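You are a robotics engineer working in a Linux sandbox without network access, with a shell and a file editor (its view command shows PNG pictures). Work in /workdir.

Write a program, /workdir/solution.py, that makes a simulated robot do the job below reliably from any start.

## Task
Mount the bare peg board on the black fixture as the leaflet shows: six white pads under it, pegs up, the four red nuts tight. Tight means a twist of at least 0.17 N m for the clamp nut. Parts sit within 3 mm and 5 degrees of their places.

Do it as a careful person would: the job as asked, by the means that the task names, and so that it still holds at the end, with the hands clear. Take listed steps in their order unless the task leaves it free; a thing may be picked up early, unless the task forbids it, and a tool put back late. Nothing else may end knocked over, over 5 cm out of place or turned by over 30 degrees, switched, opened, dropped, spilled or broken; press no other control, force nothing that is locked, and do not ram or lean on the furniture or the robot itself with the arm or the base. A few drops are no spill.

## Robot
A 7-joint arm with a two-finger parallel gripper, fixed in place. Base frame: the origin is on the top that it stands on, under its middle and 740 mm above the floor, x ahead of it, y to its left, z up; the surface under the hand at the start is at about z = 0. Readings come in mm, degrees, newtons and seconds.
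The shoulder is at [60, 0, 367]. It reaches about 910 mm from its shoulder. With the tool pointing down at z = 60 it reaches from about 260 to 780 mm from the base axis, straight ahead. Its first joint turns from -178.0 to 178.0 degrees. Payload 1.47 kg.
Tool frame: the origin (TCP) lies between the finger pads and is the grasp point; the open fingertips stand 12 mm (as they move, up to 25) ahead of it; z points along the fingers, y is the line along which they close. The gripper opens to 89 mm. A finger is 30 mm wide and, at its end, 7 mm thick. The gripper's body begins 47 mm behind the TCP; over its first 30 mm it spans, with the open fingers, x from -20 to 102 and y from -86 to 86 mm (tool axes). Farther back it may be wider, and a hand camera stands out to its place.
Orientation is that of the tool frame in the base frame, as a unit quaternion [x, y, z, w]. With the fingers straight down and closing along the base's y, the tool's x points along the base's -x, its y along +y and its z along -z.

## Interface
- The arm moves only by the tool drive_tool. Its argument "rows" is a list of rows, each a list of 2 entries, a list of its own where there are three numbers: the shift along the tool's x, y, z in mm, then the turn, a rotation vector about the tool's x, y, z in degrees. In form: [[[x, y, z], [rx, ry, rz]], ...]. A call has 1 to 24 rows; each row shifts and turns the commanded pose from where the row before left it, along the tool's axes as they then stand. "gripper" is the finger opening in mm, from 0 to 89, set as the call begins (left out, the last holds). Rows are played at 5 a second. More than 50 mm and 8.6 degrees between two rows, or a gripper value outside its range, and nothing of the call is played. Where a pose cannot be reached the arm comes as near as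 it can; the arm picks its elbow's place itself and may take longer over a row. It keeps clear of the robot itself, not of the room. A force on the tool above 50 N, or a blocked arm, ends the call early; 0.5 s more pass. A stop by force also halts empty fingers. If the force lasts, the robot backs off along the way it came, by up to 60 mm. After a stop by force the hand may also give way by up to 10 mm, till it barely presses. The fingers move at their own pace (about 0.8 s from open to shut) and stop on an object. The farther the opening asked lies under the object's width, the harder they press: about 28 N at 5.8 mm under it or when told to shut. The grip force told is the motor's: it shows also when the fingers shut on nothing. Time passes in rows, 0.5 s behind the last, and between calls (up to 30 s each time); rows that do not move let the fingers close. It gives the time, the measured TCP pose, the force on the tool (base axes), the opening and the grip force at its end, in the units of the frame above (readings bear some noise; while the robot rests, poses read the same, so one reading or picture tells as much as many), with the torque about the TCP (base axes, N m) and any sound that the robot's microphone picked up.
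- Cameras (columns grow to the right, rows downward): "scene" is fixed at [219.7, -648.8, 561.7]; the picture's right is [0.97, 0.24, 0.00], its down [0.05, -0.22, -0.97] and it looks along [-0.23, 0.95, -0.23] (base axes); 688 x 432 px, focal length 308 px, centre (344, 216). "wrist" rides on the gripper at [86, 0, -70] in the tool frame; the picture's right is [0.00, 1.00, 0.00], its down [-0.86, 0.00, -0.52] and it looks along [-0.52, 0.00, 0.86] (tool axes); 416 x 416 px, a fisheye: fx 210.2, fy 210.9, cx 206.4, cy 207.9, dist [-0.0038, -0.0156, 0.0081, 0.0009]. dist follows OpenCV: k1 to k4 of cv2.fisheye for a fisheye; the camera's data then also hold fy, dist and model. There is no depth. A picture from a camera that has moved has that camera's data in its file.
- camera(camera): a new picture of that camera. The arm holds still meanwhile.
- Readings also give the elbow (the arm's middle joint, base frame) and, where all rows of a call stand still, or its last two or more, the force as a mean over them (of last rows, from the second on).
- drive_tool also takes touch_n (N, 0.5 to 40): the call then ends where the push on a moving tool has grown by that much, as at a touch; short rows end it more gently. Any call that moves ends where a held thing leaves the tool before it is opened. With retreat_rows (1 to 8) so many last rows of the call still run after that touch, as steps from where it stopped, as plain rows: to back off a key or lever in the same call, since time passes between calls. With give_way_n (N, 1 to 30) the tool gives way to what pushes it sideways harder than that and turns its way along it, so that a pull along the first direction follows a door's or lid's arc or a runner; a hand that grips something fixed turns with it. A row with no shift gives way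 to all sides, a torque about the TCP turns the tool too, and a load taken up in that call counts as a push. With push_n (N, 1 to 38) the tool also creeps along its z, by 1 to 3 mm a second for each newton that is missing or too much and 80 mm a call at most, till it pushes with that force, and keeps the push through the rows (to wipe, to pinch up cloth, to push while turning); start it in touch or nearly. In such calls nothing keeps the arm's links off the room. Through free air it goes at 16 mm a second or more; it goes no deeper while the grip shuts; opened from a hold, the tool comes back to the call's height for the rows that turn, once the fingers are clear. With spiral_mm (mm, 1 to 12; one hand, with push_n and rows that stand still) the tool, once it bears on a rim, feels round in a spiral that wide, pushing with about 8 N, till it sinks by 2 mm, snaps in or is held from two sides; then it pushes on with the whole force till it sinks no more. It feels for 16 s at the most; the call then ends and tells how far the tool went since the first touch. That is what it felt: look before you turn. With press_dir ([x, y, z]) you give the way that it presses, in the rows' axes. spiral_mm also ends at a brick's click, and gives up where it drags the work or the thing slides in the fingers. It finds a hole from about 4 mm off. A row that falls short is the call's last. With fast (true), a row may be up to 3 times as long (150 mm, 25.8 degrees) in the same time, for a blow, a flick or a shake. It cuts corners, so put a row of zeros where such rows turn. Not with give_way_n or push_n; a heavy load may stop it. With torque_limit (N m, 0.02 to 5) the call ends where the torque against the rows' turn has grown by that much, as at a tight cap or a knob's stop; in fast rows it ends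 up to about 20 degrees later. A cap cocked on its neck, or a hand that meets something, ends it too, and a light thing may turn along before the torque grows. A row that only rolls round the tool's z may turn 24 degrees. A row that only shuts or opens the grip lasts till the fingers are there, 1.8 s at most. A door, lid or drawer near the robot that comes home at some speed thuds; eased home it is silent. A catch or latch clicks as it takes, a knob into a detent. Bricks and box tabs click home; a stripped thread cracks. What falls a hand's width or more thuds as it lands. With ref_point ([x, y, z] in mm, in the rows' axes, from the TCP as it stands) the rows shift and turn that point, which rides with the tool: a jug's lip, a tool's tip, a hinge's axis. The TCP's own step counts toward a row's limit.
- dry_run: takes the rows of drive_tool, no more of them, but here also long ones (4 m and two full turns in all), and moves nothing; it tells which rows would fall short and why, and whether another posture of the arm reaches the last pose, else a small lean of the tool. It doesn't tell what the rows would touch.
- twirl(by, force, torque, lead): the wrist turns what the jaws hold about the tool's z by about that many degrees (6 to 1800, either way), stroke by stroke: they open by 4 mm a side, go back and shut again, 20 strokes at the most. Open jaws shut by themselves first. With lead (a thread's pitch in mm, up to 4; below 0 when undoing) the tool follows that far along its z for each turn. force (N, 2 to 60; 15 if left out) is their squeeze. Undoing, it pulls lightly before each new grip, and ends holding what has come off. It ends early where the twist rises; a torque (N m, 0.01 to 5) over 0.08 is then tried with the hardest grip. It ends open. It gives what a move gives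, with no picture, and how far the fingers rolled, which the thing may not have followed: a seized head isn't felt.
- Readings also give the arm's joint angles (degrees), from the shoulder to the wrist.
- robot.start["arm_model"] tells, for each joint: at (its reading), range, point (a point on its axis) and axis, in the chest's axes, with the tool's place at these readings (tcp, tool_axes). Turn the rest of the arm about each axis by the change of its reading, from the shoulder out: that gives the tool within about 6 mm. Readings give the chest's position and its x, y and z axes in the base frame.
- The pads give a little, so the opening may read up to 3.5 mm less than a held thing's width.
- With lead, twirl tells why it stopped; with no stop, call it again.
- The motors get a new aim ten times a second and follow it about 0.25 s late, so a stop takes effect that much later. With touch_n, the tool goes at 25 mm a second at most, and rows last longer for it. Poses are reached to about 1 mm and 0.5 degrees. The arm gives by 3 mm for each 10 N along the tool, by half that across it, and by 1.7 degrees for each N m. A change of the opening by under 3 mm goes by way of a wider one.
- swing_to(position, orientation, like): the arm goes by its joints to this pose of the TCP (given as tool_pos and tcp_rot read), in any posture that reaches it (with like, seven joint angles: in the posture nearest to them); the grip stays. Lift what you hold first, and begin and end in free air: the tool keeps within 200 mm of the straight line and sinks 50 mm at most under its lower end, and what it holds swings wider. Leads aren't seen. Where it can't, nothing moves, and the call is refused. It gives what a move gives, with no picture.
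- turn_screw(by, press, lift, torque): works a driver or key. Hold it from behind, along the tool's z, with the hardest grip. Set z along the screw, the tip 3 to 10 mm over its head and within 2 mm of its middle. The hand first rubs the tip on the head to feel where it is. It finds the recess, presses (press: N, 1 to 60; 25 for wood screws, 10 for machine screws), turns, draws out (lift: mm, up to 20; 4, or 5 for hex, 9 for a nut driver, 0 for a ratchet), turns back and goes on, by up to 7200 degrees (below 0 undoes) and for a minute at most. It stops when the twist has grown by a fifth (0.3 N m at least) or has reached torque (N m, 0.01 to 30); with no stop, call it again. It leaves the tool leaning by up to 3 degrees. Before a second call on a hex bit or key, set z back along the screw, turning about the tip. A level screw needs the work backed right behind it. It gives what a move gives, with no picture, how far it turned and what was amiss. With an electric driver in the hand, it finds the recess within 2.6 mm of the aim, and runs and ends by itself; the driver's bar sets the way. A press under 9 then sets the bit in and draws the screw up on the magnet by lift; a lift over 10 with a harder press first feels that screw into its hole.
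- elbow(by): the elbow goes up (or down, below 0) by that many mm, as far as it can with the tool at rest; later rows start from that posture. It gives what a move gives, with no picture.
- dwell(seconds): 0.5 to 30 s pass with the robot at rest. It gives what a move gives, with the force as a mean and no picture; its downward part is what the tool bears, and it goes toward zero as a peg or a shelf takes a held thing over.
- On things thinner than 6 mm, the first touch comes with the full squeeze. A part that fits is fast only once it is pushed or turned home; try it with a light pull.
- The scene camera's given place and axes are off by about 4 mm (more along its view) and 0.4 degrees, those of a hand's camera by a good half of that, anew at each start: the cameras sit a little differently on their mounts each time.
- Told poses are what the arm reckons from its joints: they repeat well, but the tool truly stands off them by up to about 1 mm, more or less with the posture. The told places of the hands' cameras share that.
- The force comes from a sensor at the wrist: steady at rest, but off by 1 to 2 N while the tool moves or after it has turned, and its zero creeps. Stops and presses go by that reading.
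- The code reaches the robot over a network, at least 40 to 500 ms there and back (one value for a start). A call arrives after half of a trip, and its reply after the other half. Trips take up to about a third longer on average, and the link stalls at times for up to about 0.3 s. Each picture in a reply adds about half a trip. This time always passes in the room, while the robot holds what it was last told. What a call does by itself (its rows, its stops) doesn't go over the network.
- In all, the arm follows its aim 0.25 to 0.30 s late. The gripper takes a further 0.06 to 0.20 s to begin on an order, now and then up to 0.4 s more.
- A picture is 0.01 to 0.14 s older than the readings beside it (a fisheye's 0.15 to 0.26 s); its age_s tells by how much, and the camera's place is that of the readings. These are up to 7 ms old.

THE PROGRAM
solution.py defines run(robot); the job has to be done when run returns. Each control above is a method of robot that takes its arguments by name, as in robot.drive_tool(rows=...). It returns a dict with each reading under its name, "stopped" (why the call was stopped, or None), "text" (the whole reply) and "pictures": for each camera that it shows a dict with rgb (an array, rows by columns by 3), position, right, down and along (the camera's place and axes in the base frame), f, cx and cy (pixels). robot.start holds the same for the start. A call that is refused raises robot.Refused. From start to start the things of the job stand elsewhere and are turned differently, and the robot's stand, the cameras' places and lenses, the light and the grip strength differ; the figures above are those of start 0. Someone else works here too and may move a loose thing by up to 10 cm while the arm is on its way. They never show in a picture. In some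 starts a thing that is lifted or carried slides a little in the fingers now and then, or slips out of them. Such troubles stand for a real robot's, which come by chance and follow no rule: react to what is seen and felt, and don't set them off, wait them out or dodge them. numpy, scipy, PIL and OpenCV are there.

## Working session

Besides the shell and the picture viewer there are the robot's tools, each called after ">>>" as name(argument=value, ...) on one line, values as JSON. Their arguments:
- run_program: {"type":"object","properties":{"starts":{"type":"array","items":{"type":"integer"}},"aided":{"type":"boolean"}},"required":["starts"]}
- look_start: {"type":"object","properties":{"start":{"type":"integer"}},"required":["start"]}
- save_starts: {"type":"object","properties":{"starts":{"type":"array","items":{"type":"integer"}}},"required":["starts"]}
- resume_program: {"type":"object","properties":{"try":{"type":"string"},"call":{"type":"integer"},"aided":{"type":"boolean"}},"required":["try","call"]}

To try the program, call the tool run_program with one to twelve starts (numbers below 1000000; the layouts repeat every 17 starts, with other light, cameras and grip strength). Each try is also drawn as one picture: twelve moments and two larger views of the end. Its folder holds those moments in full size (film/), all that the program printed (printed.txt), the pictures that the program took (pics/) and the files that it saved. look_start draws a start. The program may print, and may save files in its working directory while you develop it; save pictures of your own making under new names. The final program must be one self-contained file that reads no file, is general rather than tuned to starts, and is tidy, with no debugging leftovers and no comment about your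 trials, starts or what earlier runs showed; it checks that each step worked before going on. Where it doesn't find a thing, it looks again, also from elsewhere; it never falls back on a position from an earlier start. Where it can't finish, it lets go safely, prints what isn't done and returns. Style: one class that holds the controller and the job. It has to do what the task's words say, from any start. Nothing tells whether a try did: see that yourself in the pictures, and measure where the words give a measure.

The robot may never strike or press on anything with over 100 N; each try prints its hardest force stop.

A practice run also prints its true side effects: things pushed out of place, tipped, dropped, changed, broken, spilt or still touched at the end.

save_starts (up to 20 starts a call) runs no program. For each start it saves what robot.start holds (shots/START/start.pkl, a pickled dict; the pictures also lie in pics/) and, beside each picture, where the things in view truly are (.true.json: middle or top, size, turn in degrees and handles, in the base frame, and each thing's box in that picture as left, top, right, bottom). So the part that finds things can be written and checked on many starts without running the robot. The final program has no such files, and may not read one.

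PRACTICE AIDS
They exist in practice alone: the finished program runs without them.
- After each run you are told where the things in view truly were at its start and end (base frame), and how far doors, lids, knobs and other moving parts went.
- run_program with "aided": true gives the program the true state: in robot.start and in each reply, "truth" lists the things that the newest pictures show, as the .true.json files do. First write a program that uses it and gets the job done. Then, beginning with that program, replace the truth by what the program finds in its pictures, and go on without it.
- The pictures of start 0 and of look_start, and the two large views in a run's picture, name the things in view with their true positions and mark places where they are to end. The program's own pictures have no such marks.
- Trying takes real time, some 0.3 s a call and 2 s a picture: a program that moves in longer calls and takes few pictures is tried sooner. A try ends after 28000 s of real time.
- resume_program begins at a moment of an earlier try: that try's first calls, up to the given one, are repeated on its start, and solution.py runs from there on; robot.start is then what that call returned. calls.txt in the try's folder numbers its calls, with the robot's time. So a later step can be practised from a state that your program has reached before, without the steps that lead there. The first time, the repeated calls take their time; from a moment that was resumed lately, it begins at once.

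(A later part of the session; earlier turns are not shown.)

```bash
cd /workdir && sed -n 330,760p dev/prog.py
```

```text
    ends = np.vstack([ring + axis * bulk[1] / 2, ring - axis * bulk[1] / 2])
    return cv2.convexHull(np.int32(8 * project(view, middle + ends)))


def fit_cylinder(views, votes, guess, bulk):
    """The middle and axis of the cylinder whose outlines gather the most votes, and the share that they gather."""
    def pose(state):
        return guess + state[:3], turn([*(6 * state[3:]), 0])[:, 2]

    def masks(state):
        outlines = [silhouette(view, *pose(state), bulk) - 8 * corner for view, corner in zip(views, corners)]
        return np.array([cv2.fillConvexPoly(np.zeros((110, 110), np.float32), line, 1, shift=3) for line in outlines])

    corners = [np.int32(project(view, guess)) - 55 for view in views]
    patches = np.array([cv2.getRectSubPix(vote, (110, 110), (corner + 54.5).tolist())
                        for vote, corner in zip(votes, corners)])
    starts = [np.r_[0, 0, 0, tilt * direction[:2]] for tilt, count in ((7, 3), (15, 5)) for direction in circle(count)]
    best = min((minimize(lambda state: -np.vdot(masks(state), patches), start, method="Nelder-Mead", options=dict(
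        initial_simplex=start + 5 * np.vstack([np.zeros(5), np.eye(5)]), xatol=0.2, fatol=1, maxfev=300))
        for start in starts), key=lambda fit: fit.fun).x
    return *pose(best), np.vdot(masks(best), patches) / (masks(best).sum() + 1)


def board_marks():
    """Points of the clear board that catch the light: the rims of its holes, its pegs and its edge."""
    holes = grid(0, np.eye(3), (84, 56), 28).reshape(-1, 1, 3)
    octagon = np.array([spin(angle) @ [10, y, 0] for angle in range(0, 360, 45) for y in (-2.6, 0, 2.6)])
    pegs = grid(2.5 * UP, np.eye(3), (98, 70), 28).reshape(-1, 1, 3)
    edge = outline(np.array(BOARD) - 2, 2, 6)[0] - UP
    return np.vstack([(holes + octagon).reshape(-1, 3), (pegs + circle(4)).reshape(-1, 3), edge])


MARKS = board_marks()


def match_board(view, centre, axes, reach):
    """Slide the board's pattern over one plane: (score, centre, axes) of the best place."""
    pattern = np.zeros((121, 161), np.float32)
    np.add.at(pattern, tuple(np.round(MARKS[:, 1::-1] / 1.5 + [60, 80]).astype(int).T), 1 / len(MARKS))
    points = grid(centre, axes, (120 + reach, 90 + reach), 1.5)
    glints = sample(view.glints, project(view, points))
    score = cv2.matchTemplate(glints, cv2.GaussianBlur(pattern, (0, 0), 0.8), cv2.TM_CCORR)
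    row, column = peak(score)
    return score.max(), points[row + 60, column + 80], axes


def fit_board(view, centre, axes):
    """Refine the board's pose in all six ways."""
    def pose(change):
        change = change * [1, 1, 2, 1, 1, 0.6]
        return centre + change[:3], turn(change[3:]) @ axes

    def cost(change):
        middle, frame = pose(change)
        return -sample(glints, project(view, MARKS @ frame.T + middle), cv2.INTER_CUBIC).mean()

    best = np.zeros(6)
    for blur in (2.0, 0.7):
        glints = cv2.GaussianBlur(view.glints, (0, 0), blur)
        simplex = best + blur * np.vstack([np.zeros(6), np.eye(6)])
        best = minimize(cost, best, method="Nelder-Mead",
                        options=dict(initial_simplex=simplex, xatol=0.03, fatol=1e-4, maxfev=600)).x
    middle, frame = pose(best)
    return Record(centre=middle, axes=frame, score=-cost(best))


def yaw_of(axes):
    return np.degrees(np.arctan2(axes[1, 0], axes[0, 0]))


class PegBoardJob:
    """The arm's controller, what it knows of the table, and the steps of the leaflet."""

    def __init__(self, robot):
        self.robot = robot
        self.held = self.astray = None
        self.mount = np.zeros(6)
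        self.tint = self.plate = self.board = self.block = self.cells = self.clutter = self.unseen = None
        self.views, self.loose, self.traces, self.misses, self.decoys, self.inverted = [], [], [], [], [], []
        self.pads, self.nuts = [], []
        self.read(robot.start)

    def run(self):
        steps = {"finding the kit": self.survey, "the six pads": self.mount_pads, "the board": self.mount_board,
                 "the four nuts": self.mount_nuts, "the last check": self.check_result}
        try:
            for name, step in list(steps.items()):
                step()
                del steps[name]
            print("The board is mounted and its four nuts are tight.")
        except (RuntimeError, self.robot.Refused) as trouble:
            print(f"Not done: {', '.join(steps)} ({trouble}).")
        self.leave()

    # Moving

    def read(self, reply):
        """Take over a reply's readings and return why the call was stopped."""
        self.reply, self.width = reply, reply["width"]
        self.position = np.array(reply["tool_pos"], float)
        self.axes = Rotation.from_quat(reply["tcp_rot"]).as_matrix()
        self.stance = self.command = stance_of(self.position, self.axes)
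        if self.held and ("held thing left" in (reply["stopped"] or "") or self.width < self.held.grip - 5):
            self.held, self.astray = None, Record(point=self.position, axis=UP)
        return reply["stopped"]

    def rows(self, stances):
        rows, position, axes = [], self.command[:3], axes_of(self.command)
        for stance in stances:
            ahead = axes_of(stance)
            rows.append([((stance[:3] - position) @ axes).tolist(),
                         Rotation.from_matrix(axes.T @ ahead).as_rotvec(degrees=True).tolist()])
            position, axes = stance[:3], ahead
        return rows

    def follow(self, corners, pace, **options):
        """Drive through the corners at pace mm a row, pausing at each; tell whether the arm arrived.

        Each call lands a little off at random, so the commanded stance is tracked apart from the readings.
        """
        stances = []
        for start, goal in zip([self.command, *corners], corners):
            if np.abs(goal - start).max() > 0.01:
                stances += [*between(start, goal, pace), goal]
        for first in range(0, len(stances), 24):
            part = stances[first:first + 24]
            stopped = self.read(self.robot.drive_tool(rows=self.rows(part), **options))
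            miss = wrap(self.stance - part[-1])
            if stopped or length(miss[:3]) > 6 or length(miss[3:]) > 2:
                return False
            self.command = part[-1] + 0.3 * miss
        return True

    def hold(self, count, **options):
        """Play rows that stand still."""
        command = self.command
        if not self.read(self.robot.drive_tool(rows=[STILL] * count, **options)):
            self.command = command

    def go_to_height(self, height, pace, **options):
        return self.follow([np.r_[self.command[:2], height, self.command[3:]]], pace, **options)

    def grip(self, width):
        self.hold(5, gripper=width)

    def release(self, width):
        """Open the fingers and draw them back."""
        self.held = None
        self.grip(width)
        self.follow([backed(self.command, 35)], 12)

    def rehearse(self, stances):
        """Whether the arm, in its present posture, can go through these stances."""
        picks = np.linspace(len(stances) - 1, 0, min(24, len(stances))).astype(int)[::-1]
        return "would fall short" not in self.robot.dry_run(rows=self.rows(stances[picks]))

    def routes(self, goal, width):
        """Clear ways to a goal, lowest first: back out, cross (directly or over the plate), go in."""
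        for height in (55, 70, 85, 100, 125, 160, 200, 260, HIGH):
            out, over = (backed(s, max(0, height - s[2]) / -axes_of(s)[2, 2]) for s in (self.command, goal))
            hub = np.r_[self.plate.centre[:2], height, azimuth(self.plate.centre), 0, 0]
            for corners in ([out, over], [out, hub, over]):
                crossing = np.vstack([between(a, b, 10) for a, b in zip(corners, corners[1:])])
                stances = np.vstack([crossing, between(over, goal, 10)])
                gaps = self.clearance(stances, width)
                least = min(5, gaps[-1] - 0.5) if over[2] == goal[2] else 5
                if gaps[:len(crossing)].min() > least and gaps.min() > -0.5 and np.isfinite(strain(stances[3:])).all():
                    yield corners + [goal], np.vstack([between(self.command, out, 30), stances])

    def travel(self, goal, width=None, onward=None):
        """Go to a stance from which the arm can also reach onward; tell whether it arrived."""
        wound = max(abs(self.reply["joint angles"][k]) for k in (2, 4)) > 60
        if wound and self.held is None and length(goal[:3] - self.position) > 150:
            self.unwind()
        for _, (corners, stances) in zip(range(3), self.routes(goal, width or self.width)):
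            if self.rehearse(stances if onward is None else np.vstack([stances, onward])):
                options = {} if self.held else dict(gripper=width or self.width)
                return self.follow(corners, 28 if self.held else 42, **options)
        return False

    def swing_over(self, point):
        """Rise above everything, then bring the camera over a point with the arm in its plain posture."""
        self.go_to_height(HIGH, 42)
        heading = azimuth(point)
        axes = axes_of(np.array([0, 0, 0, heading, 10, 0]))
        position = np.r_[point[:2] - (axes @ CAMERA)[:2], HIGH]
        try:
            return not self.read(self.robot.swing_to(
                position=position.tolist(), orientation=Rotation.from_matrix(axes).as_quat().tolist(),
                like=[float(heading), 0, 0, 125, 0, 55, 0]))
        except self.robot.Refused:
            return False

    def unwind(self):
        """Bring a wound-up arm back to its plain posture."""
        hub = np.r_[self.plate.centre[:2], 200, azimuth(self.plate.centre), 0, 0]
        for corners, _ in self.routes(hub, self.width):
            self.follow(corners, 42)
            self.swing_over(self.plate.centre)
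            break

    def leave(self):
        """Put down whatever is held and take the hand out of the way."""
        if self.held and self.held.kind:
            with suppress(RuntimeError):
                self.set_aside()
        if self.held:
            self.go_to_height(fingertip(self.width), 2, touch_n=3)
            self.release(self.width + 6)
        if self.plate and self.clutter is not None and self.position[2] < 150:
            self.travel(np.r_[self.plate.centre[:2], 200, azimuth(self.plate.centre), 0, 0], WIDE)

    # What stands where

    def at(self, place, height):
        """A place of the plate in the base frame."""
        return np.r_[(self.plate.centre + spin(self.plate.yaw) @ [*place, 0])[:2], height]

    def decks(self):
        """The plate, the block and the board."""
        solids = [solid(self.plate.centre, self.plate.yaw, PLATE, 0, PLATE[2])] + ([self.block] if self.block else [])
        if self.board and not (self.held and self.held.kind is None):
            sag = 4.5 + np.abs(self.board.axes[2, :2]) @ BOARD / 2
            face = self.board.centre[2]
            solids.append(solid(self.board.centre, yaw_of(self.board.axes), BOARD, face - sag, face + sag - 2))
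        return solids

    def ground(self, points):
        """Where things would come to lie at these points."""
        level = points * [1, 1, 0]
        tops = [body.top * (distance(level + (body.top - 1) * UP, [body]) < 0) for body in self.decks()]
        return level + np.max(tops, 0)[..., None] * UP

    def fittings(self):
        """The robot's foot and the kit, without the loose parts."""
        solids = [solid((0, 45), 0, (274, 350), 58, 100), post(SHOULDER, 66, 0, 420), post((-103, 175), 45, 0, 900)]
        solids += [post(self.at(place, 0), 3, 0, PIN_TOP if place in PINS else STUD_TOP) for place in PINS + STUDS]
        solids += [post(self.at(place, 0), PAD.radius, 0, PLATE[2] + PAD.height) for place in self.pads]
        solids += [post(self.at(place, 0), NUT.radius, 0, FACE_SEATED + NUT.height) for place in self.nuts]
        return solids + self.decks()

    def solids(self, without=None):
        return self.fittings() + [part.body for part in self.loose if part is not without]

    def cell(self, points):
        """Column and row of points in the chart."""
        return np.round((points[..., :2] - self.cells[0, 0, :2]) / CELL).astype(np.int32)

    def charted(self, layer, points):
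        column, row = np.moveaxis(np.clip(self.cell(points), 0, len(self.cells) - 1), -1, 0)
        return layer[..., row, column]

    def shadows(self, eye, solids):
        """The cells of the table that solids hide from an eye."""
        mask, ring = np.zeros(self.cells.shape[:2], np.uint8), circle(12)[:, :2]
        for body in solids:
            rim = body.centre + (np.sign(ring) * body.half + ring * (body.corner + 6 + eye[2] / 60)) @ body.axes.T
            heights = np.minimum([body.bottom, body.top], 0.9 * eye[2])
            cast = np.vstack([eye[:2] + (rim - eye[:2]) * eye[2] / (eye[2] - z) for z in heights])
            cv2.fillConvexPoly(mask, cv2.convexHull(self.cell(cast)), 1)
        return mask > 0

    def chart(self):
        """Chart as clutter all that is neither bare table nor a known thing.

        Small clutter counts as low. Wide clutter may be a leaning card or a wall, so it counts as rising
        steeply away from the plate.
        """
        bare, other, hidden = np.zeros((3, *self.cells.shape[:2]), bool)
        solids = self.fittings() + self.traces
        for view in self.views:
            shadow = self.shadows(view.eye, solids)
            bare |= view.bare
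            other |= view.seen & ~shadow
            hidden |= shadow & view.seen
        regions = cv2.connectedComponents(cv2.morphologyEx(np.uint8(bare | hidden & ~other), cv2.MORPH_CLOSE,
                                                           np.ones((3, 3))))[1]
        blocked = np.uint8((regions == 0) | (regions != self.charted(regions, self.plate.centre)))
        wide = cv2.morphologyEx(blocked, cv2.MORPH_OPEN, cv2.getStructuringElement(cv2.MORPH_ELLIPSE, (19, 19)))
        outward = unit(self.cells - self.plate.centre * [1, 1, 0])
        depth = sum(8.0 * self.charted(wide, self.cells - back * outward) for back in range(4, 140, 8))
        height = np.where(wide, 10 + 2 * depth, blocked)
        self.clutter = CELL * (np.array([cv2.distanceTransform(np.uint8(height <= floor), cv2.DIST_L2, 5)
                                         for floor in np.r_[0, LAYERS[:-1]]]) - 0.5)

    def clearance(self, stances, width, without=None, load=True):
        """The least gap between the hand, with its load, and everything else at each stance."""
        balls = np.vstack([hand_balls(width)] + ([self.held.balls] if self.held and load else []))
        points = stances[:, None, :3] + balls[:, :3] @ axes_of(stances).transpose(0, 2, 1)
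        heights = points[..., 2]
        clutter = np.hypot(np.maximum(self.charted(self.clutter, points), 0),
                           np.maximum(heights - LAYERS[:, None, None], 0)).min(0)
        table = np.where(balls[:, 3] > 9, heights, np.inf)
        return (np.min([distance(points, self.solids(without)), clutter, table], 0) - balls[:, 3]).min(1)

    # Seeing

    def view_from(self, picture):
        """A picture with its camera's pose and a mask of the pixels that the hand does not cover."""
        rgb = picture["rgb"].astype(np.float32)
        view = Record(picture=picture, reply=self.reply, rgb=rgb, grey=rgb.mean(2), valid=np.zeros_like(rgb[..., 0]))
        view.valid[2:-2, 2:-2] = 1
        on_hand = picture.get("model") == "fisheye"
        if on_hand:
            row, column = np.indices(view.grey.shape)
            side = np.abs(column - picture["cx"])
            fingers = (row > 225) & (side > 0.92 * self.width - 14 - 0.12 * np.maximum(row - 240, 0))
            view.valid *= (np.hypot(side, row - picture["cy"]) < 222) & (row < 325) & ~fingers
        self.aim(view, self.mount * on_hand)
        return view

    @staticmethod
    def aim(view, mount):
        """Set a view's pose from the told one and a correction of the camera's mount."""
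        axes = np.column_stack([view.picture[name] for name in ("right", "down", "along")])
        view.eye, view.axes = view.picture["position"] + axes @ mount[:3], axes @ turn(mount[3:])

    def snap(self, camera="wrist"):
        self.hold(1)
        view = self.view_from(self.robot.camera(camera=camera)["pictures"][camera])
        if self.tint is not None:
            self.develop(view)
        return view

    def develop(self, view):
        """Add colour measures that are taken against the table, so that neither light nor shadow counts."""
        def detail(image, size, scale):
            base = (cv2.medianBlur(np.uint8(np.clip(image * scale + 60, 0, 255)), size) - 59.5) / scale
            return image - base, base

        smooth = cv2.GaussianBlur(view.rgb, (0, 0), 0.7) + 4
        red, green, blue = np.moveaxis(np.log(smooth), -1, 0)
        view.pale, view.red = blue - (red + green) / 2, red - green
        if self.tint is None:
            points, normals = outline(PLATE, 4, 0)
            around = np.vstack([points + normals * gap for gap in (25, 45, 65)]) @ spin(self.plate.yaw).T
            pixels = project(view, around + self.plate.centre * [1, 1, 0])
            self.tint = [np.median(sample(image, pixels)[sample(view.valid, pixels) > 0.9])
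                         for image in (view.pale, view.red)]
        view.pale, view.red = view.pale - self.tint[0], view.red - self.tint[1]
        view.table = (np.abs(view.pale + 0.025) < 0.075) & (np.abs(view.red - 0.02) < 0.08) & (view.valid > 0)
        view.level = np.median(view.grey[view.table] if view.table.sum() > 2000 else view.grey)
        bluish = detail((smooth[..., 2] - np.exp(self.tint[0]) * smooth[..., :2].mean(2)) / view.level, 17, 600)[0]
        bright, ground = detail((smooth.mean(2) - 4) / view.level, 11, 120)
        view.glints = np.float32(view.valid * (np.clip(bluish / 0.035, -1, 1)
                                               + np.clip(bright / 0.06, -1, 1) * (ground < 0.65)))

    def spot(self, view, kind):
        """The parts of one kind that lie flat on the table and show clearly in a view."""
        half, radius = min(400, 1.7 * view.eye[2]), kind.grip / 2 - 1.5
        points = grid(np.r_[view.eye[:2], kind.height / 2], np.eye(3), (half, half), 2)
        fittings, parts = self.fittings(), []
        for middle in blobs(view, colour_of(view, kind) * view.valid, points, radius):
            centre, contrast = dark_hole(view, np.r_[middle[:2], kind.hole], np.eye(3), 9)
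            foot, span = centre * [1, 1, 0], length(view.eye - centre)
            if span > 430 or contrast < 0.25 or length(foot[:2] - middle[:2]) > 8.5 or distance(foot, fittings) < 9:
                continue
            whole = sample(view.valid, project(view, centre + circle(12) * 9)).min() > 0.9
            if not whole or not in_sight(view.eye, centre, fittings, 2) or any(near(foot, p.foot) for p in parts):
                continue
            ring = middle + circle(36) * (radius + 17)
            pixels = project(view, ring)
            shown = (sample(view.valid, pixels) > 0.9) & in_sight(view.eye, ring * [1, 1, 0], fittings, 0)
            alone = sample(view.table, pixels)[shown].sum() / max(shown.sum(), 10)
            axis, yaw, clarity = -UP if any(near(foot, point) for point in self.inverted) else UP, 0, 1
            if kind is PAD:
                axis = UP if span > 190 or shows_boss(view, centre) else -UP
                face = centre - 3.2 * UP * (axis is UP)
                yaw, clarity = hexagon(view, face)
                clarity *= np.percentile(sample(view.grey, project(view, face + circle(24) * 12)), 20) > view.level / 2
            if alone > 0.93 and clarity > 0.0125 or alone > 0.6 and clarity > 0.022 and contrast > 0.42:
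                parts.append(Record(kind=kind, foot=foot, middle=foot + UP * kind.height / 2, axis=axis, yaw=yaw,
                                    range=span, view=view, body=post(foot, kind.radius, 0, kind.height)))
        return parts

    def note(self, view):
        """Enter what a view shows of the bare table and of the loose parts."""
        pixels = project(view, self.cells)
        steep = length(self.cells[..., :2] - view.eye[:2]) < (1.6 if view.eye[2] > HIGH else 0.9) * view.eye[2]
        view.seen = steep & (sample(view.valid, pixels) > 0.9)
        view.bare = view.seen & (cv2.morphologyEx(sample(view.table, pixels), cv2.MORPH_OPEN, np.ones((3, 3))) > 0.5)
        self.views.append(view)
        if self.block is None:
            return
        close = cv2.erode(np.uint8(view.seen), np.ones((11, 11))) & (length(self.cells - view.eye) < 300)
        self.unseen &= (close == 0) | self.shadows(view.eye, [self.block])
        for part in self.spot(view, PAD) + self.spot(view, NUT):
            if all(part.range < max(190, old.range) for old in self.loose if near(old.foot, part.foot)):
                self.enter(part)
        for part in self.loose:
            if part.view is not view and sample(view.table, project(view, part.middle + circle(8) * 7)).mean() > 0.8:
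                if length(view.eye - part.middle) < 300 and in_sight(view.eye, part.middle, self.fittings(), 2):
                    self.forget(part.foot)
                    self.doubt(part.foot)

    def enter(self, part):
        self.forget(part.foot)
        self.loose.append(part)
        self.traces.append(part.body)

    def forget(self, point):
        self.loose = [part for part in self.loose if not near(part.foot, point)]

    def doubt(self, point):
        """A part has gone astray near this point, so the table round it counts as not yet searched."""
        self.unseen |= length(self.cells - point * [1, 1, 0]) < 130

    def look(self):
        view = self.snap()
        self.note(view)
        self.chart()
        return view

    def stand_before(self, point, ranges, twist=None):
        """Bring the camera to where it sees a point well, with the hand turned near twist; tell if it got there."""
        twist = wrap(self.stance[3] - azimuth(self.stance)) / 2 if twist is None else twist
        options = np.array(list(product(ranges, range(-150, 151, 30), (10, 25, 40, -5, -20))), float)
        stances = np.zeros((len(options), 6))
        stances[:, 3], stances[:, 4] = azimuth(point) + options[:, 1], options[:, 2]
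        axes = axes_of(stances)
        eyes = point - options[:, :1] * (axes @ SIGHT)
        stances[:, :3] = eyes - axes @ CAMERA
        cost = np.abs(options - [ranges[0], twist, 10]) @ [0.5, 0.3, 1.5] + strain(stances) / 100
        cost[(self.clearance(stances, WIDE) < 10) | ~in_sight(eyes, point + 20 * UP, self.fittings(), 0)] = np.inf
        return any(self.travel(stances[k], WIDE) for k in np.argsort(cost)[:4] if np.isfinite(cost[k]))

    def fit_plate(self, views, reaches, free_mount):
        """Fit the plate's outline, and with it the camera's mount if free; None if the edges disagree."""
        def edge(state):
            frame = spin(state[8])
            return points @ frame.T + [state[6], state[7], state[9]], normals @ frame.T
```

```bash
cd /workdir && sed -n 760,1400p dev/prog.py
```

```text
            return points @ frame.T + [state[6], state[7], state[9]], normals @ frame.T

        def errors(state):
            outer, gaps = edge(state)[0], []
            for view, (pixels, across, sound) in zip(views, found):
                self.aim(view, state[:6])
                gaps.append((np.sum((project(view, outer) - pixels) * across, 1) + state[10])[sound])
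            return np.concatenate(gaps + [0.7 * (state - prior) / spread])

        points, normals = outline(PLATE, 6, 12)
        state = np.r_[self.mount, self.plate.centre[:2], self.plate.yaw, PLATE[2], 0]
        prior = np.r_[self.mount * (not free_mount), state[6:]]
        spread = np.r_[np.repeat([8, 1.5], 3) if free_mount else [1e-3] * 6, 1e3, 1e3, 1e3, 1, 0.5]
        for reach in reaches:
            found = []
            for view in views:
                self.aim(view, state[:6])
                outer, outward = edge(state)
                pixels, across, sound = dark_edges(view, outer, outward, reach)
                found.append((pixels, across, sound & (np.sum((view.eye - outer) * outward, 1) < 0)))
            state = least_squares(errors, state, loss="soft_l1", f_scale=reach / 16, x_scale=np.minimum(spread, 1)).x
        gaps = errors(state)[:-len(state)]
        if len(gaps) < 40 * len(views) or np.median(np.abs(gaps)) > 0.6:
            return None
        return Record(centre=np.r_[state[6:8], PLATE[2]], yaw=state[8], mount=state[:6])

    # Finding the kit

    def survey(self):
        """Find the plate, calibrate the camera on it, and find the board and the parts that show so far."""
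        high = [self.find_plate()]
        self.cells = grid(self.plate.centre * [1, 1, 0], np.eye(3), (EXTENT, EXTENT), CELL)
        self.unseen = length(self.cells - self.plate.centre) < 420
        self.develop(high[0])
        self.chart()
        for twist in (120, -120):
            stance = np.array([0, 0, HIGH, azimuth(self.plate.centre) + twist, 10, 0])
            stance[:2] = (self.plate.centre - axes_of(stance) @ CAMERA)[:2]
            if self.travel(stance, WIDE):
                high.append(self.snap())
        self.calibrate(high)
        self.review(high)
        close = []
        for twist, place, span in ((-120, (40, -50), 225), (-60, (-70, 30), 185), (0, (70, 30), 200),
                                   (0, (-50, -55), 175), (60, (70, -50), 185), (120, (-60, 0), 225)):
            if self.stand_before(self.at(place, 0), (span, span + 35), twist):
                close.append(self.snap())
        if len(close) < 4:
            raise RuntimeError("too few views of the fixture")
        self.calibrate(close)
        self.review(high + close)
        self.find_board(high)
        self.review(high + close)

    def find_plate(self):
        """Find the plate, look at it from above and return that view."""
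        views = [self.view_from(picture) for picture in self.robot.start["pictures"].values()]
        for heading in (0, 60, -60, 120, -120, None):
            found = [entry for view in views for entry in dark_rectangles(view, PLATE, (250, 0), 750, 6)]
            for score, centre, _ in sorted(found, key=lambda entry: -entry[0])[:2]:
                if score > 0.45 and self.swing_over(centre):
                    self.grip(WIDE)
                    above = self.snap()
                    _, centre, yaw = dark_rectangles(above, PLATE, centre, 260, 4)[0]
                    self.plate = Record(centre=centre, yaw=yaw)
                    self.plate = self.fit_plate([above], (10, 4), False)
                    if self.plate:
                        return above
            if heading is not None and self.swing_over(SHOULDER + spin(heading) @ [400, 0, 0]):
                views = [self.snap("scene"), self.snap()]
        raise RuntimeError("the fixture is not to be seen")

    def calibrate(self, views):
        """Settle the plate's place and the camera's mount together."""
        plate = self.fit_plate(views, (14, 8, 4, 4), True)
        if plate is None:
            raise RuntimeError("the views of the fixture disagree")
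        self.plate, self.mount = plate, plate.mount

    def review(self, views):
        """Read these views anew with what is known now."""
        self.views = []
        for view in views:
            self.aim(view, self.mount)
            self.note(view)
        self.chart()

    def find_board(self, views):
        """Look closely at each dark block with table all round it until the board's pattern shows over one."""
        points = grid(np.r_[self.plate.centre[:2], 0.8 * BLOCK[2]], np.eye(3), (520, 520), 4)
        scores = []
        for view in views:
            pixels = project(view, points)
            dark = (view.pale > 0.12) & (view.grey < 0.75 * view.level)
            valid, dark, table = (sample(mask * view.valid, pixels) for mask in (1, dark, view.table))
            scores.append(ring_mean(dark, 0, 45, 4) * ring_mean(table, 100, 125, 4)
                          / np.maximum(ring_mean(valid, 100, 125, 4), 0.6))
        score = np.max(scores, 0) * (distance(points, self.fittings()) > 90)
        for _ in range(3):
            centre = np.r_[points[peak(score)][:2], FACE_ON_BLOCK]
            score[length(points - centre) < 100] = 0
            if self.view_board(Record(centre=centre, axes=np.eye(3))):
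                self.block = solid(self.board.centre, yaw_of(self.board.axes), np.add(BLOCK, 2), 0, BLOCK[2])
                return
        raise RuntimeError("the board is not to be seen")

    # Loose parts

    def in_view(self, kind, point):
        """The part near a point that the camera has seen from where it stands now, if any."""
        fresh = [part for part in self.loose if part.kind is kind and part.view.reply is self.reply]
        return next((part for part in fresh if near(part.foot, point)), None)

    def votes(self, view, kind):
        """Per pixel: 1 for this kind's colour, -1 for any other, 0 where the hand or a known part of it shows."""
        votes = np.float32(view.valid * (2 * colour_of(view, kind) - 1))
        mounted = [self.at(place, PLATE[2] + 7) for place in self.pads] if kind is PAD else [
            self.at(place, FACE_SEATED + 8) for place in self.nuts]
        for middle in mounted + [part.middle for part in self.loose if part.kind is kind]:
            cv2.fillConvexPoly(votes, silhouette(view, middle, UP, (kind.radius + 2, kind.height + 3)), 0, shift=3)
        return votes

    def inspect(self, kind, point, axis=UP):
        """Look round a point for parts of this kind, also for one that is tipped over or off the table.

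        Of the two ends of a tipped part, the one nearer to axis counts as its top.
        """
        if not self.stand_before(self.ground(point), (200, 250)):
            return
        view = self.look()
        if self.in_view(kind, point):
            return
        points = self.ground(grid(point, np.eye(3), (130, 130), 2)) + 10 * UP
        strays = [middle for middle in blobs(view, self.votes(view, kind) > 0, points, kind.grip / 2 - 1.5)
                  if self.charted(self.clutter[2], middle) > 0 and not any(near(middle, d) for d in self.decoys)]
        for guess in strays[:2]:
            views = [self.look() for shift in circle(3) * 60 if self.stand_before(guess + shift, (150, 190, 230))]
            if len(views) < 2 or any(near(part.foot, guess) for part in self.loose):
                continue
            middle, top, share = fit_cylinder(views, [self.votes(view, kind) for view in views], guess, kind.bulk)
            foot = self.ground(middle)
            if share < 0.5 or not 2 < middle[2] - foot[2] < 32:
                self.decoys.append(guess)
                continue
            top = top if top @ (axis + 0.2 * UP) > 0 else -top
            self.enter(Record(kind=kind, foot=foot, middle=middle, axis=top, yaw=None, range=190, view=views[-1],
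                              body=post(foot, kind.radius + 2, 0, middle[2] + kind.radius)))
            return

    def grasps(self, part):
        """The best few ways to grip a part so that it can be set upright, as (cost, stance, opening)."""
        kind, tipped = part.kind, abs(part.axis[2]) < 0.95
        if tipped:
            headings, skews = np.degrees(np.arctan2(part.axis[1], part.axis[0])) + np.array([0, 180]), (0, -15, 15)
        elif kind is PAD and part.yaw is not None:
            headings, skews = part.yaw + kind.headings, (0, -10, 10, -20, 20)
        else:
            headings, skews = range(0, 360, 15), (0,)
        options = np.array(list(product(headings, skews, (0, 12, -12, 22, -22, 32, -32, 42, -40, 52))), float)
        stances = np.zeros((len(options), 6))
        stances[:, 3], stances[:, 4] = options[:, 0] + options[:, 1], options[:, 2]
        axes, tip, lean = axes_of(stances), fingertip(kind.grip), np.radians(options[:, 2])
        righted, tilt = righting(part.axis @ axes)
        shift = 8 * np.sign(lean) * (np.abs(righted - options[:, 2]) > 60)
        ahead = tip * np.sin(lean) - 15 * np.clip(options[:, 2] / 35, -1, 1) * np.cos(lean) + shift
        stances[:, :2] = part.middle[:2] - ahead[:, None] * unit(axes[:, :2, 0])
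        floor = max(part.foot[2], part.middle[2] - (kind.radius if tipped else kind.height / 2))
        stances[:, 2] = floor + np.where(lean, 2, kind.tip_height) + tip * np.cos(lean) + 15 * np.abs(np.sin(lean))
        hovers = backed(stances, 45)
        change = np.abs(wrap(stances[:, 3] - self.stance[3]))
        away = length(hovers[:, :3] - self.position) + change / 2 + np.abs(stances[:, 4] - self.stance[4])
        cost = (np.maximum(strain(stances), strain(hovers)) / 20 + away / 100 - 15 * (away < 12) + 3 * tilt
                + 40 * (lean != 0) + np.abs(options[:, 2]) / 2 + 4 * np.abs(options[:, 1])
                - 1000 * (part.axis is not UP))
        missed = [stance for foot, stance in self.misses if near(foot, part.foot)]
        for stance in missed:
            cost += 45 * (length(wrap(stances[:, 3:] - stance[3:])) < 25)
        usable = np.flatnonzero(np.isfinite(cost) & (len(missed) < 6))
        found = []
        for spare in (14, 8) if len(usable) else ():
            opening = spare + (2 * kind.radius if part.yaw is None else kind.grip)
            gap = np.min([self.clearance(backed(stances[usable], back), opening, part) for back in (0, 15, 30, 45)], 0)
            found += [(cost[k] - 2 * min(free, 7) - spare, stances[k], opening)
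                      for k, free in zip(usable, gap) if free > 0]
        return sorted(found, key=lambda grasp: grasp[0])[:3]

    def plans(self, kind):
        plans = [(*grasp, part) for part in self.loose if part.kind is kind for grasp in self.grasps(part)]
        return sorted(plans, key=lambda plan: plan[0])

    def search(self, kind):
        """Look over what is not yet searched, then over all the table again, until a part can be gripped."""
        for _ in range(2):
            for _ in range(24):
                room = self.unseen & (self.clutter[1] > 0) & (distance(self.cells + 70 * UP, self.fittings()) > 0)
                if room.sum() < 30:
                    break
                away = length(self.cells - self.plate.centre) + length(self.cells - self.position) / 2
                target = self.cells[peak(cv2.blur(np.float32(room), (25, 25)) * room * np.exp(-away / 200))]
                self.unseen &= length(self.cells - target) > 50
                self.inspect(kind, target)
                if self.plans(kind):
                    return
            self.unseen, self.decoys = length(self.cells - self.plate.centre) < 500, []
        raise RuntimeError(f"no {kind.name} is to be found within reach")

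    def last_look(self, part, stance, opening):
        """See a part from close by just before it is gripped; return that sighting, if any."""
        if part.view.reply is not self.reply or part.range > 190:
            if part.yaw is None:
                self.forget(part.foot)
                self.inspect(part.kind, part.foot, part.axis)
            elif (self.travel(backed(stance, 45), opening, stance) if -15 < stance[4] < 35 and part.axis is UP
                  and not any(near(foot, part.foot) for foot, _ in self.misses)
                  else self.stand_before(part.foot + 50 * unit((part.foot - SHOULDER) * [1, 1, 0]), (150, 175))):
                self.look()
        return self.in_view(part.kind, part.foot)

    def pick(self, kind):
        """Grip the handiest loose part, or search for one; remember a try that fails."""
        plans = self.plans(kind)
        if not plans:
            return self.search(kind)
        _, stance, opening, part = plans[0]
        seen = self.last_look(part, stance, opening)
        for _, stance, opening in self.grasps(seen)[:2] if seen else ():
            if self.travel(backed(stance, 45), opening, stance):
                if self.close_on(seen, stance, opening):
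                    self.misses = [miss for miss in self.misses if not near(miss[0], part.foot)]
                    return self.forget(seen.foot)
                break
            self.misses.append((part.foot, stance))
        self.misses.append((part.foot, stance))
        self.forget(part.foot)
        self.astray = Record(point=part.foot, axis=part.axis)

    def close_on(self, part, stance, opening):
        """Go down round a part and shut the fingers; tell whether they hold it by its flanks."""
        kind = part.kind
        if self.follow([stance], 3, touch_n=5):
            self.grip(0)
            if kind.grip - 1.5 < self.width < 2 * kind.radius + 1.5:
                middle, axis = (part.middle - self.position) @ self.axes * [1, 0, 1], part.axis @ self.axes
                ready = part.axis is UP and not stance[4] and self.width < kind.square
                rim = middle + circle(8) * (kind.radius - 6)
                balls = np.c_[rim, np.full(8, 7.5)] if ready else np.r_[middle, kind.radius + 1][None]
                self.held = Record(kind=kind, grip=kind.grip, middle=middle, axis=axis, ready=ready, balls=balls)
                return True
        self.release(opening)
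        return False

    def held_slide(self):
        """How far the held part has slid toward the fingertips, judged by its bore; None if that is too far."""
        kind = self.held.kind
        expected = self.position + self.axes @ (self.held.middle - (kind.hole - kind.height / 2) * UP)
        centre, contrast = dark_hole(self.snap(), expected, self.axes, 7)
        sound = self.held and contrast > 0.25 and length(centre - expected) < 3.5
        return (centre - expected) @ self.axes[:, 0] if sound else None

    def set_aside(self):
        """Put the held part down on a free spot, as near to upright as the hand can lean."""
        held, spots = self.held, self.cells[::5, ::5].reshape(-1, 3)
        opening = 2 * held.kind.radius + 10
        room = np.minimum(self.charted(self.clutter[0], spots), distance(spots + 10 * UP, self.solids()))
        reach = length(spots[:, :2] - SHOULDER[:2])
        good = (room > 40) & (reach > 300) & (reach < 640)
        spots, room = spots[good], room[good]
        lean, tilt = righting(held.axis)
        rest = np.abs([np.sin(np.radians(tilt)), np.cos(np.radians(tilt))]) @ [held.kind.radius, held.kind.height / 2]
        order = np.argsort(length(spots - self.position) - 6 * np.minimum(room, 75))[:60:3]
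        for spot, twist in product(spots[order], (wrap(self.stance[3] - azimuth(self.stance)), 0, 50, -50, 100, -100)):
            stance = np.r_[spot[:2], rest, azimuth(spot) + twist, lean, 0]
            axes = axes_of(stance)
            stance[:3] -= axes @ held.middle
            stance[2] = max(stance[2], 15 * abs(axes[2, 0]) - fingertip(held.grip) * axes[2, 2])
            above = shifted(stance, 25 * UP)
            if strain(stance) < 140 and self.clearance(stance[None], opening, load=False) > 4:
                if self.travel(above, onward=stance):
                    self.go_to_height(stance[2] - 5, 1.4, touch_n=3)
                    if self.held and self.position[2] < stance[2] + 10:
                        self.release(opening)
                        self.astray = Record(point=spot, axis=axes @ held.axis)
                if not self.held:
                    return
        raise RuntimeError(f"there is no room to put a {held.kind.name} down")

    def fetch(self, kind):
        """End with a part of this kind held upright and square."""
        for _ in range(40):
            if self.astray:
                astray, self.astray = self.astray, None
                self.inverted = [astray.point] if astray.axis[2] < -0.5 else []
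                if self.width < kind.grip:
                    self.release(kind.grip + 14)
                self.inspect(kind, astray.point, astray.axis)
                self.doubt(astray.point)
            elif not self.held:
                self.pick(kind)
            elif self.held.ready:
                return
            else:
                self.set_aside()
        raise RuntimeError(f"no {kind.name} could be gripped")

    def stance_on(self, kind, place, height):
        """The upright stance over a post whose heading leaves most room and suits the wrist."""
        point = self.at(place, height)
        stances = np.array([[*point, self.plate.yaw + heading, 0, 0] for heading in kind.headings])
        room = np.minimum(self.clearance(stances, kind.grip + 12, load=False), 1)
        cost = np.abs(wrap(stances[:, 3] - azimuth(point) - kind.twist)) + strain(stances) / 100 - 50 * room
        return stances[cost.argmin()]

    def feel_down(self, kind, stance):
        """Lower the held part to a stance, feeling round for the bore where it catches; tell whether it is down.

        A nut that slides past the start of the thread is upside down.
        """
        self.go_to_height(stance[2] - 6, 1.4, touch_n=6)
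        for _ in range(3):
            if self.held and self.position[2] > stance[2] + kind.slack:
                self.read(self.robot.drive_tool(rows=[STILL] * 3, push_n=8, spiral_mm=4))
        if self.held and kind is NUT and self.position[2] < stance[2] - kind.slack:
            self.held.axis = -self.held.axis
        return self.held and abs(self.position[2] - stance[2]) < kind.slack and near(self.position, stance[:3])

    def thread_on(self, kind, place):
        """Fetch a part and slide it down a pin or stud."""
        top = PIN_TOP if place in PINS else STUD_TOP
        for _ in range(6):
            self.fetch(kind)
            stance = self.stance_on(kind, place, kind.seat + self.held.middle[2] + kind.height / 2)
            stance = shifted(stance, -self.held.middle[0] * axes_of(stance)[:, 0])
            above = shifted(stance, (top - kind.seat + 10) * UP)
            slide = self.held_slide() if self.travel(above, onward=stance) else None
            if slide is not None:
                if self.go_to_height(above[2] + slide - 4, 10) and self.feel_down(kind, shifted(stance, slide * UP)):
                    return
                self.go_to_height(above[2], 6)
            if self.held:
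                self.held.ready = False
        raise RuntimeError(f"a {kind.name} does not go on")

    # The steps of the leaflet

    def overview(self, span=200):
        if not self.stand_before(self.plate.centre, (span, span + 40), 0):
            raise RuntimeError("there is no way to look at the fixture")
        return self.look()

    def pad_sits(self, view, place):
        """Whether a pad is at this place with its flats turned as the leaflet shows."""
        centre = self.at(place, PLATE[2] + 10)
        top, around = (np.median(sample(view.grey, project(view, centre + circle(24) * r))) for r in (13.5, 23))
        return top > 1.6 * around and abs(wrap(hexagon(view, centre)[0] - self.plate.yaw, 60)) < 3.5

    def mount_pads(self):
        """Mount the middle pads, then the corner pads; one that does not sit is taken off and mounted again."""
        for places in (PINS, PINS + STUDS):
            for _ in range(8):
                for place in [place for place in places if place not in self.pads]:
                    self.thread_on(PAD, place)
                    self.pads.append(place)
                    self.release(PAD.grip + 12)
                view = self.overview()
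                amiss = [place for place in self.pads if not self.pad_sits(view, place)]
                if not amiss:
                    break
                self.pads.remove(amiss[0])
                self.astray = Record(point=self.at(amiss[0], 0), axis=UP)
            else:
                raise RuntimeError("the pads do not sit as the leaflet shows")

    def locate_board(self, view, guess, reach):
        """Measure the board's pose, searching ever wider round a guess; tell whether it shows."""
        searches = [((0,), (0,), range(-6, 7, 2)), ((0,), (0,), range(-90, 90, 3)),
                    ((0, -20, -40), (0, -8, 8), range(-30, 31, 4))]
        for lifts, tilts, turns in searches[1:] if reach > 20 else searches[:1]:
            matches = [match_board(view, guess.centre + lift * UP, guess.axes @ turn((roll, pitch, 0)) @ spin(yaw), reach)
                       for lift, roll, pitch, yaw in product(lifts, tilts, tilts, turns)]
            matches.sort(key=lambda match: -match[0])
            board = max((fit_board(view, *match[1:]) for match in matches[:len(matches) // 40 + 1]),
                        key=lambda fit: fit.score)
            if board.score > 0.42:
                self.board = board
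                return True
        return False

    def view_board(self, guess):
        """Look for the board near a guess from several sides; return the view that shows it, if any."""
        for span, twist in ((190, 0), (230, 60), (230, -60)):
            if self.stand_before(guess.centre, (span, span + 40, span + 80), twist):
                view = self.snap()
                if self.locate_board(view, guess, 120):
                    return view
        return None

    def recheck_board(self):
        view = self.view_board(self.board)
        if view is None:
            raise RuntimeError("the board is not to be seen")
        return view

    def board_seat(self, view):
        """The board's pose on the pads, judged by the plate's outline in the same view where that shows."""
        plate = self.fit_plate([view], (4, 3), False)
        if plate is None or length(plate.centre - self.plate.centre) > 3 or abs(plate.yaw - self.plate.yaw) > 1.2:
            plate = self.plate
        yaw = yaw_of(self.board.axes)
        return Record(centre=np.r_[plate.centre[:2], FACE_SEATED], axes=spin(yaw + wrap(plate.yaw - yaw, 180)))

    def board_sits(self, view):
        seat = self.board_seat(view)
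        corners = grid(0, np.eye(3), (84, 56), 56).reshape(-1, 3)
        errors = self.board.centre - seat.centre + corners @ (self.board.axes - seat.axes).T
        return length(errors[:, :2]).max() < 3 and np.abs(errors[:, 2]).max() < 2.5

    @staticmethod
    def board_grasp(board, side):
        """The stance that dips a corner of each leaning finger into two holes of an outer row."""
        frame = board.axes @ spin(side)
        axes = frame @ axes_of(np.array([0, 0, 0, 0, 25.0, 0]))
        corner = board.centre + frame @ [-5.7 - (56 if side % 180 else 84), 0, -2.5]
        return stance_of(corner - axes @ [-15, 0, fingertip(BOARD_GRIP)], axes)

    def grip_board(self, seat):
        """Take the board by the side from which the arm can best carry it; tell whether it is held."""
        def effort(side):
            ends = [shifted(self.board_grasp(board, side), 12 * UP) for board in (self.board, seat)]
            way = between(*ends, 20)
            return strain(way).max() + 40 * (side % 180 > 0) + 1000 * (self.clearance(way, 44).min() < 1)

        for side in sorted(range(0, 360, 90), key=effort)[:2]:
            stance = self.board_grasp(self.board, side)
            onward = between(shifted(stance, 12 * UP), self.board_grasp(seat, side), 60)
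            if effort(side) < 1000 and self.travel(shifted(stance, 30 * UP), 44, onward=onward):
                break
        else:
            raise RuntimeError("the board is out of reach")
        before = self.board.centre
        if not self.locate_board(self.snap(), self.board, 12) or length(self.board.centre - before) > 8:
            return False
        stance, normal = self.board_grasp(self.board, side), self.board.axes[:, 2]
        self.follow([shifted(stance, 5 * normal)], 10)
        self.follow([shifted(stance, -9 * normal)], 0.62, touch_n=1)
        if (stance[:3] - self.position) @ normal > 1.5:
            self.grip(0)
            if abs(self.width - BOARD_GRIP) < 2.5:
                points = grid(self.board.centre - 2 * UP, self.board.axes, (108, 81), 27).reshape(-1, 3)
                balls = np.c_[(points - self.position) @ self.axes, np.full(len(points), 3)]
                self.held = Record(kind=None, grip=self.width, balls=balls)
                return True
        self.drop_board()
        return False

    def drop_board(self):
        self.held = self.astray = None
        self.grip(44)
        self.go_to_height(self.position[2] + 30, 5)

    def carry_board(self, goal, pace, **options):
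        """Move the held board to a pose, keeping track of where it is; tell whether it arrived."""
        offset, relative = (self.board.centre - self.position) @ self.axes, self.axes.T @ self.board.axes
        axes = goal.axes @ relative.T
        stance = stance_of(goal.centre - axes @ offset, axes)
        arrived = self.follow([stance], pace, **options)
        self.board = Record(centre=self.position + self.axes @ offset, axes=self.axes @ relative)
        return arrived and self.held is not None

    def set_board(self, seat):
        """Lift the held board, carry it over the studs, line it up by sight and lower it on to the pads."""
        def over(board, height):
            return Record(centre=np.r_[board.centre[:2], height], axes=spin(yaw_of(board.axes)))

        near = length(self.board.centre[:2] - seat.centre[:2]) < 6
        height = self.board.centre[2] + 6 if near else FACE_ON_BLOCK + 14
        if not (self.carry_board(over(self.board, height), 2) and self.carry_board(over(seat, height), 12)):
            return
        for height in (min(height, STUD_TOP + 10), FACE_SEATED + 9):
            view = self.snap()
            if not (self.held and self.locate_board(view, self.board, 9)):
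                return
            seat = self.board_seat(view)
            if not (self.carry_board(over(seat, self.board.centre[2]), 3)
                    and self.carry_board(over(seat, height), 1.5, touch_n=3)):
                return
        self.carry_board(over(seat, FACE_SEATED - 4), 0.7, touch_n=3)

    def mount_board(self):
        self.recheck_board()
        self.traces.append(self.decks()[-1])
        for _ in range(6):
            yaw = yaw_of(self.board.axes)
            seat = Record(centre=self.at((0, 0), FACE_SEATED), axes=spin(yaw + wrap(self.plate.yaw - yaw, 180)))
            if self.grip_board(seat):
                self.set_board(seat)
                if self.held:
                    self.go_to_height(self.position[2] - 60, 1, touch_n=2)
                self.drop_board()
            if self.board_sits(self.recheck_board()):
                return
        raise RuntimeError("the board does not seat on the pads")

    def tighten(self):
        """Run the held nut down its stud, the fingertips clear of the pegs; tell whether the twist stopped it."""
        self.held, bottom = None, NUT.seat
        self.grip(NUT.grip + 10)
        for _ in range(4):
            self.go_to_height(max(bottom, FACE_SEATED) + 7 + fingertip(NUT.grip), 2, touch_n=3)
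            stopped = self.read(self.robot.twirl(by=1200, force=15, torque=NUT_TORQUE, lead=THREAD_PITCH))
            if "rose to the torque" in (stopped or ""):
                return True
            bottom -= THREAD_PITCH * self.reply["fingers rolled"] / 360
        return False

    def nut_is_down(self):
        """Feel with shut fingers whether the top of the nut under them is as low as on a clamped board."""
        self.grip(0)
        top = FACE_SEATED + NUT.height + fingertip(0)
        self.go_to_height(top + 9, 12)
        self.go_to_height(top - 4, 0.8, touch_n=2)
        error = self.position[2] - top
        self.release(WIDE)
        return abs(error) < 2.5

    def mount_nuts(self):
        for place in STUDS:
            for _ in range(3):
                self.thread_on(NUT, place)
                tight = self.tighten()
                self.release(NUT.grip + 14)
                if tight:
                    break
                self.astray = Record(point=self.position, axis=UP)
            self.nuts.append(place)
            if not (tight and self.nut_is_down()):
                raise RuntimeError("a nut does not clamp the board")

    def check_result(self):
        view = self.recheck_board()
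        if not self.board_sits(view):
            raise RuntimeError("the board has left its seat")
        for place in STUDS:
            top = self.at(place, FACE_SEATED + NUT.height) + circle(16) * 8
            if np.median(sample(view.red, project(view, top))) < 0.45:
                raise RuntimeError("a nut is missing")


def run(robot):
    PegBoardJob(robot).run()
```

```bash
cd /workdir && cat dev/log.py; cat dev/replay.py; cat dev/r1.py; cat dev/sum.sh; cat dev/rp.py; ls runs | tail -30; nproc
```

```text
# ---- development log (not part of the final program) ----
import pickle, time as _time, traceback
np.set_printoptions(precision=1, suppress=True, linewidth=220)
_LOG = []
class _Proxy:
    def __init__(s, r): s.r = r; s.start = r.start; s.Refused = r.Refused; s.n = 0; s.truth = r.start.get('truth'); _LOG.append(('start', None, r.start))
    def __getattr__(s, name):
        def call(**k):
            s.n += 1
            try: o = getattr(s.r, name)(**k)
            except s.r.Refused as x:
                print(f'    #{s.n} {name} REFUSED {x}'); _LOG.append((name, k, 'refused')); raise
            _LOG.append((name, k, o)); s.truth = o.get('truth') or s.truth
            opt = {a: b for a, b in k.items() if a not in ('rows', 'position', 'orientation', 'like')}
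            if name == 'dry_run':
                if 'would fall short' in o: print(f'    #{s.n} dry_run short', str(o['would fall short'])[:200])
            elif name == 'camera': print(f'    #{s.n} camera', *[f"{t['name'][-3:]}{t['centre']} yaw {t['yaw']} TILT {t['tilt']}" for t in o.get('truth') or [] if t.get('tilt', 0) > 2])
            elif o['stopped'] or name != 'drive_tool' or len(k['rows']) > 1:
                print(f"    #{s.n} {name[:5]} {len(k.get('rows', []))} {opt or ''} t={o['time']} p={o['tool_pos']} w={o['width']} g={o['grip_force']} F={o['ft_force']} j={np.round(o['joint angles']).astype(int).tolist()} {str(o['stopped'] or '')[:(400 if name == 'twirl' else 90)]} {o.get('fingers rolled', '')} {o.get('sound', '')}")
            return o
        return call
def _short(v):
    if isinstance(v, Record):
        if hasattr(v, 'picture'): return 'view'
        if hasattr(v, 'name'): return v.name
        if hasattr(v, 'foot'): return f'{v.kind.name}@{v.foot}'
        if hasattr(v, 'yaw'): return f'plate {v.centre} {v.yaw:.2f} mount {v.mount[:3]} {np.round(v.mount[3:]*10)}'
        if hasattr(v, 'axes'): return f'board {v.centre} {Rotation.from_matrix(v.axes).as_euler("ZYX", degrees=True)} {getattr(v, "score", 0):.2f}'
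    if isinstance(v, list): return f'[{len(v)}]'
    if isinstance(v, np.ndarray) and v.size > 6: return '[..]'
    if isinstance(v, float): return f'{v:.1f}'
    return str(v)
def _trace(name, after=None):
    f = getattr(PegBoardJob, name)
    def g(self, *a, **k):
        if name not in ('pad_error', 'fit_plate', 'held_slide', 'locate_board', 'board_sits', 'look', 'review', 'pad_sits'): print(f'>{name}', *map(_short, a))
        r = f(self, *a, **k)
        if r is not None or after or name in ('held_slide', 'pad_error', 'fit_plate'): print(f'<{name}', _short(r), after(self) if after else '')
        return r
    setattr(PegBoardJob, name, g)
def _loose(j): return ' '.join(f'{p.kind.name[0]}({p.foot[0]:.0f},{p.foot[1]:.0f}{"," + str(int(p.foot[2])) if p.foot[2] else ""}{"" if p.axis is UP else " AXIS" + str(np.round(p.axis * 10)) + " z%.0f" % p.middle[2]})' for p in j.loose)
for _n in ('fit_plate', 'search', 'close_on', 'held_slide', 'set_aside', 'thread_on', 'pad_error', 'inspect', 'feel_down', 'nut_is_down', 'pad_sits', 'board_sits', 'grip_board', 'set_board', 'tighten', 'unwind', 'pick', 'leave', 'recheck_board'):
    if hasattr(PegBoardJob, _n): _trace(_n)
_fc = fit_cylinder
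def fit_cylinder(views, votes, guess, bulk):
    r = _fc(views, votes, guess, bulk); print('  fit_cylinder', guess, '->', r[0], np.round(r[1] * 100), round(r[2], 2)); return r
_trace('locate_board', lambda j: _short(j.board)); _trace('look', _loose); _trace('review', _loose)
_travel = PegBoardJob.travel
def _tr(self, goal, *a, **k):
    r = _travel(self, goal, *a, **k)
    if not r: print('  travel FAILED', goal)
    return r
PegBoardJob.travel = _tr
def run(robot):
    t = _time.time()
    try: PegBoardJob(_Proxy(robot)).run()
    except Exception: print('CRASH', traceback.format_exc())
    print('real seconds', round(_time.time() - t))
    pickle.dump(_LOG, open('log.pkl', 'wb'))
"""Re-run a logged try's own program on its logged replies, up to a call; returns (module, job)."""
import pickle, types, io, contextlib
import numpy as np
class Stop(BaseException): pass
def replay(folder, upto, source=None):
    L = pickle.load(open(f'{folder}/log.pkl', 'rb'))
    src = open(source or f'{folder}/solution.py').read().split('# ---- development log')[0]
    m = types.ModuleType('m'); exec(compile(src, 'prog', 'exec'), m.__dict__)
    class R:
        start = L[0][2]; n = 0
        class Refused(Exception): pass
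        def __getattr__(s, name):
            def call(**k):
                s.n += 1
                if s.n > upto: raise Stop
                assert L[s.n][0] == name, (s.n, name, L[s.n][0])
                if isinstance(L[s.n][2], str): raise s.Refused
                return L[s.n][2]
            return call
    j = m.PegBoardJob(R())
    try: j.run()
    except Stop: pass
    np.set_printoptions(precision=1, suppress=True, linewidth=200)
    return m, j, L
def chart_png(m, j, name='dev/a.png'):
    import cv2
    img = np.uint8(np.clip(255 - (j.clutter < 0).sum(0) * 10 - 60 * (j.clutter[0] < 0), 0, 255)); img = cv2.cvtColor(img, cv2.COLOR_GRAY2BGR)
    img[m.distance(j.cells + [0, 0, 10], j.fittings()) < 0] = (255, 150, 0); img[m.distance(j.cells + [0, 0, 70], j.fittings()) < 0] = (150, 150, 0)
    for p in j.loose: cv2.circle(img, tuple(map(int, j.cell(p.foot))), 4, (0, 0, 255) if p.kind is m.NUT else (0, 180, 0), -1)
    cv2.circle(img, tuple(map(int, j.cell(j.position))), 6, (255, 0, 255), 1)
    cv2.imwrite(name, cv2.resize(img[::-1], None, fx=2.5, fy=2.5, interpolation=cv2.INTER_NEAREST))
import sys; sys.path.insert(0,'dev')
from replay import *
m,j,L=replay('runs/018_start13',123); globals().update({k:v for k,v in m.__dict__.items() if not k.startswith('__')})
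goal=np.array([310.6,-20,75.2,374.9,0,0]); self=j; width=j.width
print(j.command)
for height in (55, 70, 85, 100, 125, 160, 200, 260, HIGH):
    out, over = (backed(s, max(0, height - s[2]) / -axes_of(s)[2, 2]) for s in (self.command, goal))
    hub = np.r_[self.plate.centre[:2], height, azimuth(self.plate.centre), 0, 0]
    for corners in ([out, over], [out, hub, over]):
        crossing = np.vstack([between(a, b, 10) for a, b in zip(corners, corners[1:])])
        stances = np.vstack([crossing, between(over, goal, 10)])
        gaps = self.clearance(stances, width); st=strain(stances)
        print(height,len(corners),gaps[:len(crossing)].min().round(1),gaps.argmin(),len(crossing),gaps.min().round(1),stances[gaps.argmin()],np.flatnonzero(~np.isfinite(st)),gaps[:4])
chart_png(m,j)
#!/bin/sh
# short digest of a logged try
grep -v "^    #[0-9]* drive\|^    #[0-9]* swing\|^    #[0-9]* camera$\|^<close_on True\|^<feel_down True\|^>feel_down\|^<review\|^<fit_plate plate\|^<pad_sits True\|^<recheck\|^>recheck\|^>tighten\|^<tighten True\|^>nut_is_down\|^>pick" $1/printed.txt | sed 's/{.*}//; s/j=\[[^]]*\]//' | cut -c1-${2:-170}
"""Rebuild views from a logged try."""
import sys,pickle,glob,os,re; sys.path.insert(0,'dev')
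import numpy as np, cv2
from prog import *
np.set_printoptions(precision=2,suppress=True,linewidth=200)
def load(folder):
    L=pickle.load(open(f'{folder}/log.pkl','rb')); j=PegBoardJob(Record(start=L[0][2]))
    txt=open(f'{folder}/printed.txt').read()
    m=re.findall(r'<fit_plate plate \[(.*?)\] (\S+) mount \[(.*?)\] \[(.*?)\]',txt)[2]
    f=lambda s: np.array(s.split(),float)
    j.mount=np.r_[f(m[2]),f(m[3])/10]; j.plate=Record(centre=f(m[0]),yaw=float(m[1]),mount=j.mount)
    b=[t for t in L[0][2].get('truth',[]) if 'bare' in t['name']]
    c=j.plate.centre+spin(j.plate.yaw)@[275,0,0] if not b else np.array(b[0]['centre'])
    j.board=Record(centre=np.r_[c[:2],47.],axes=spin(j.plate.yaw)); j.block=solid(c,j.plate.yaw,np.add(BLOCK,2),0,45)
    j.cells=grid(j.plate.centre*[1,1,0],np.eye(3),(EXTENT,EXTENT),CELL)
    cams=[k for k,e in enumerate(L) if e[0]=='camera' and 'wrist' in e[2]['pictures']]
    def V(k):
        j.read(L[k-1][2]); v=j.view_from(L[k][2]['pictures']['wrist']); j.develop(v); v.truth=L[k][2].get('truth',[]); v.k=k
        return v
    V(cams[0])
    return j,L,cams,V
011_start16
013_start0
013_start13
013_start14
013_start2
013_start4
013_start5
013_start6
013_start7
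013_start8
013_start9
014_start15
015_start1
015_start15
016_start2
016_start6
017_start2
017_start3
018_start10
018_start13
018_start16
018_start2
018_start7
019_start13
020_start13
020_start17
020_start21
020_start22
020_start25
020_start26
2
```

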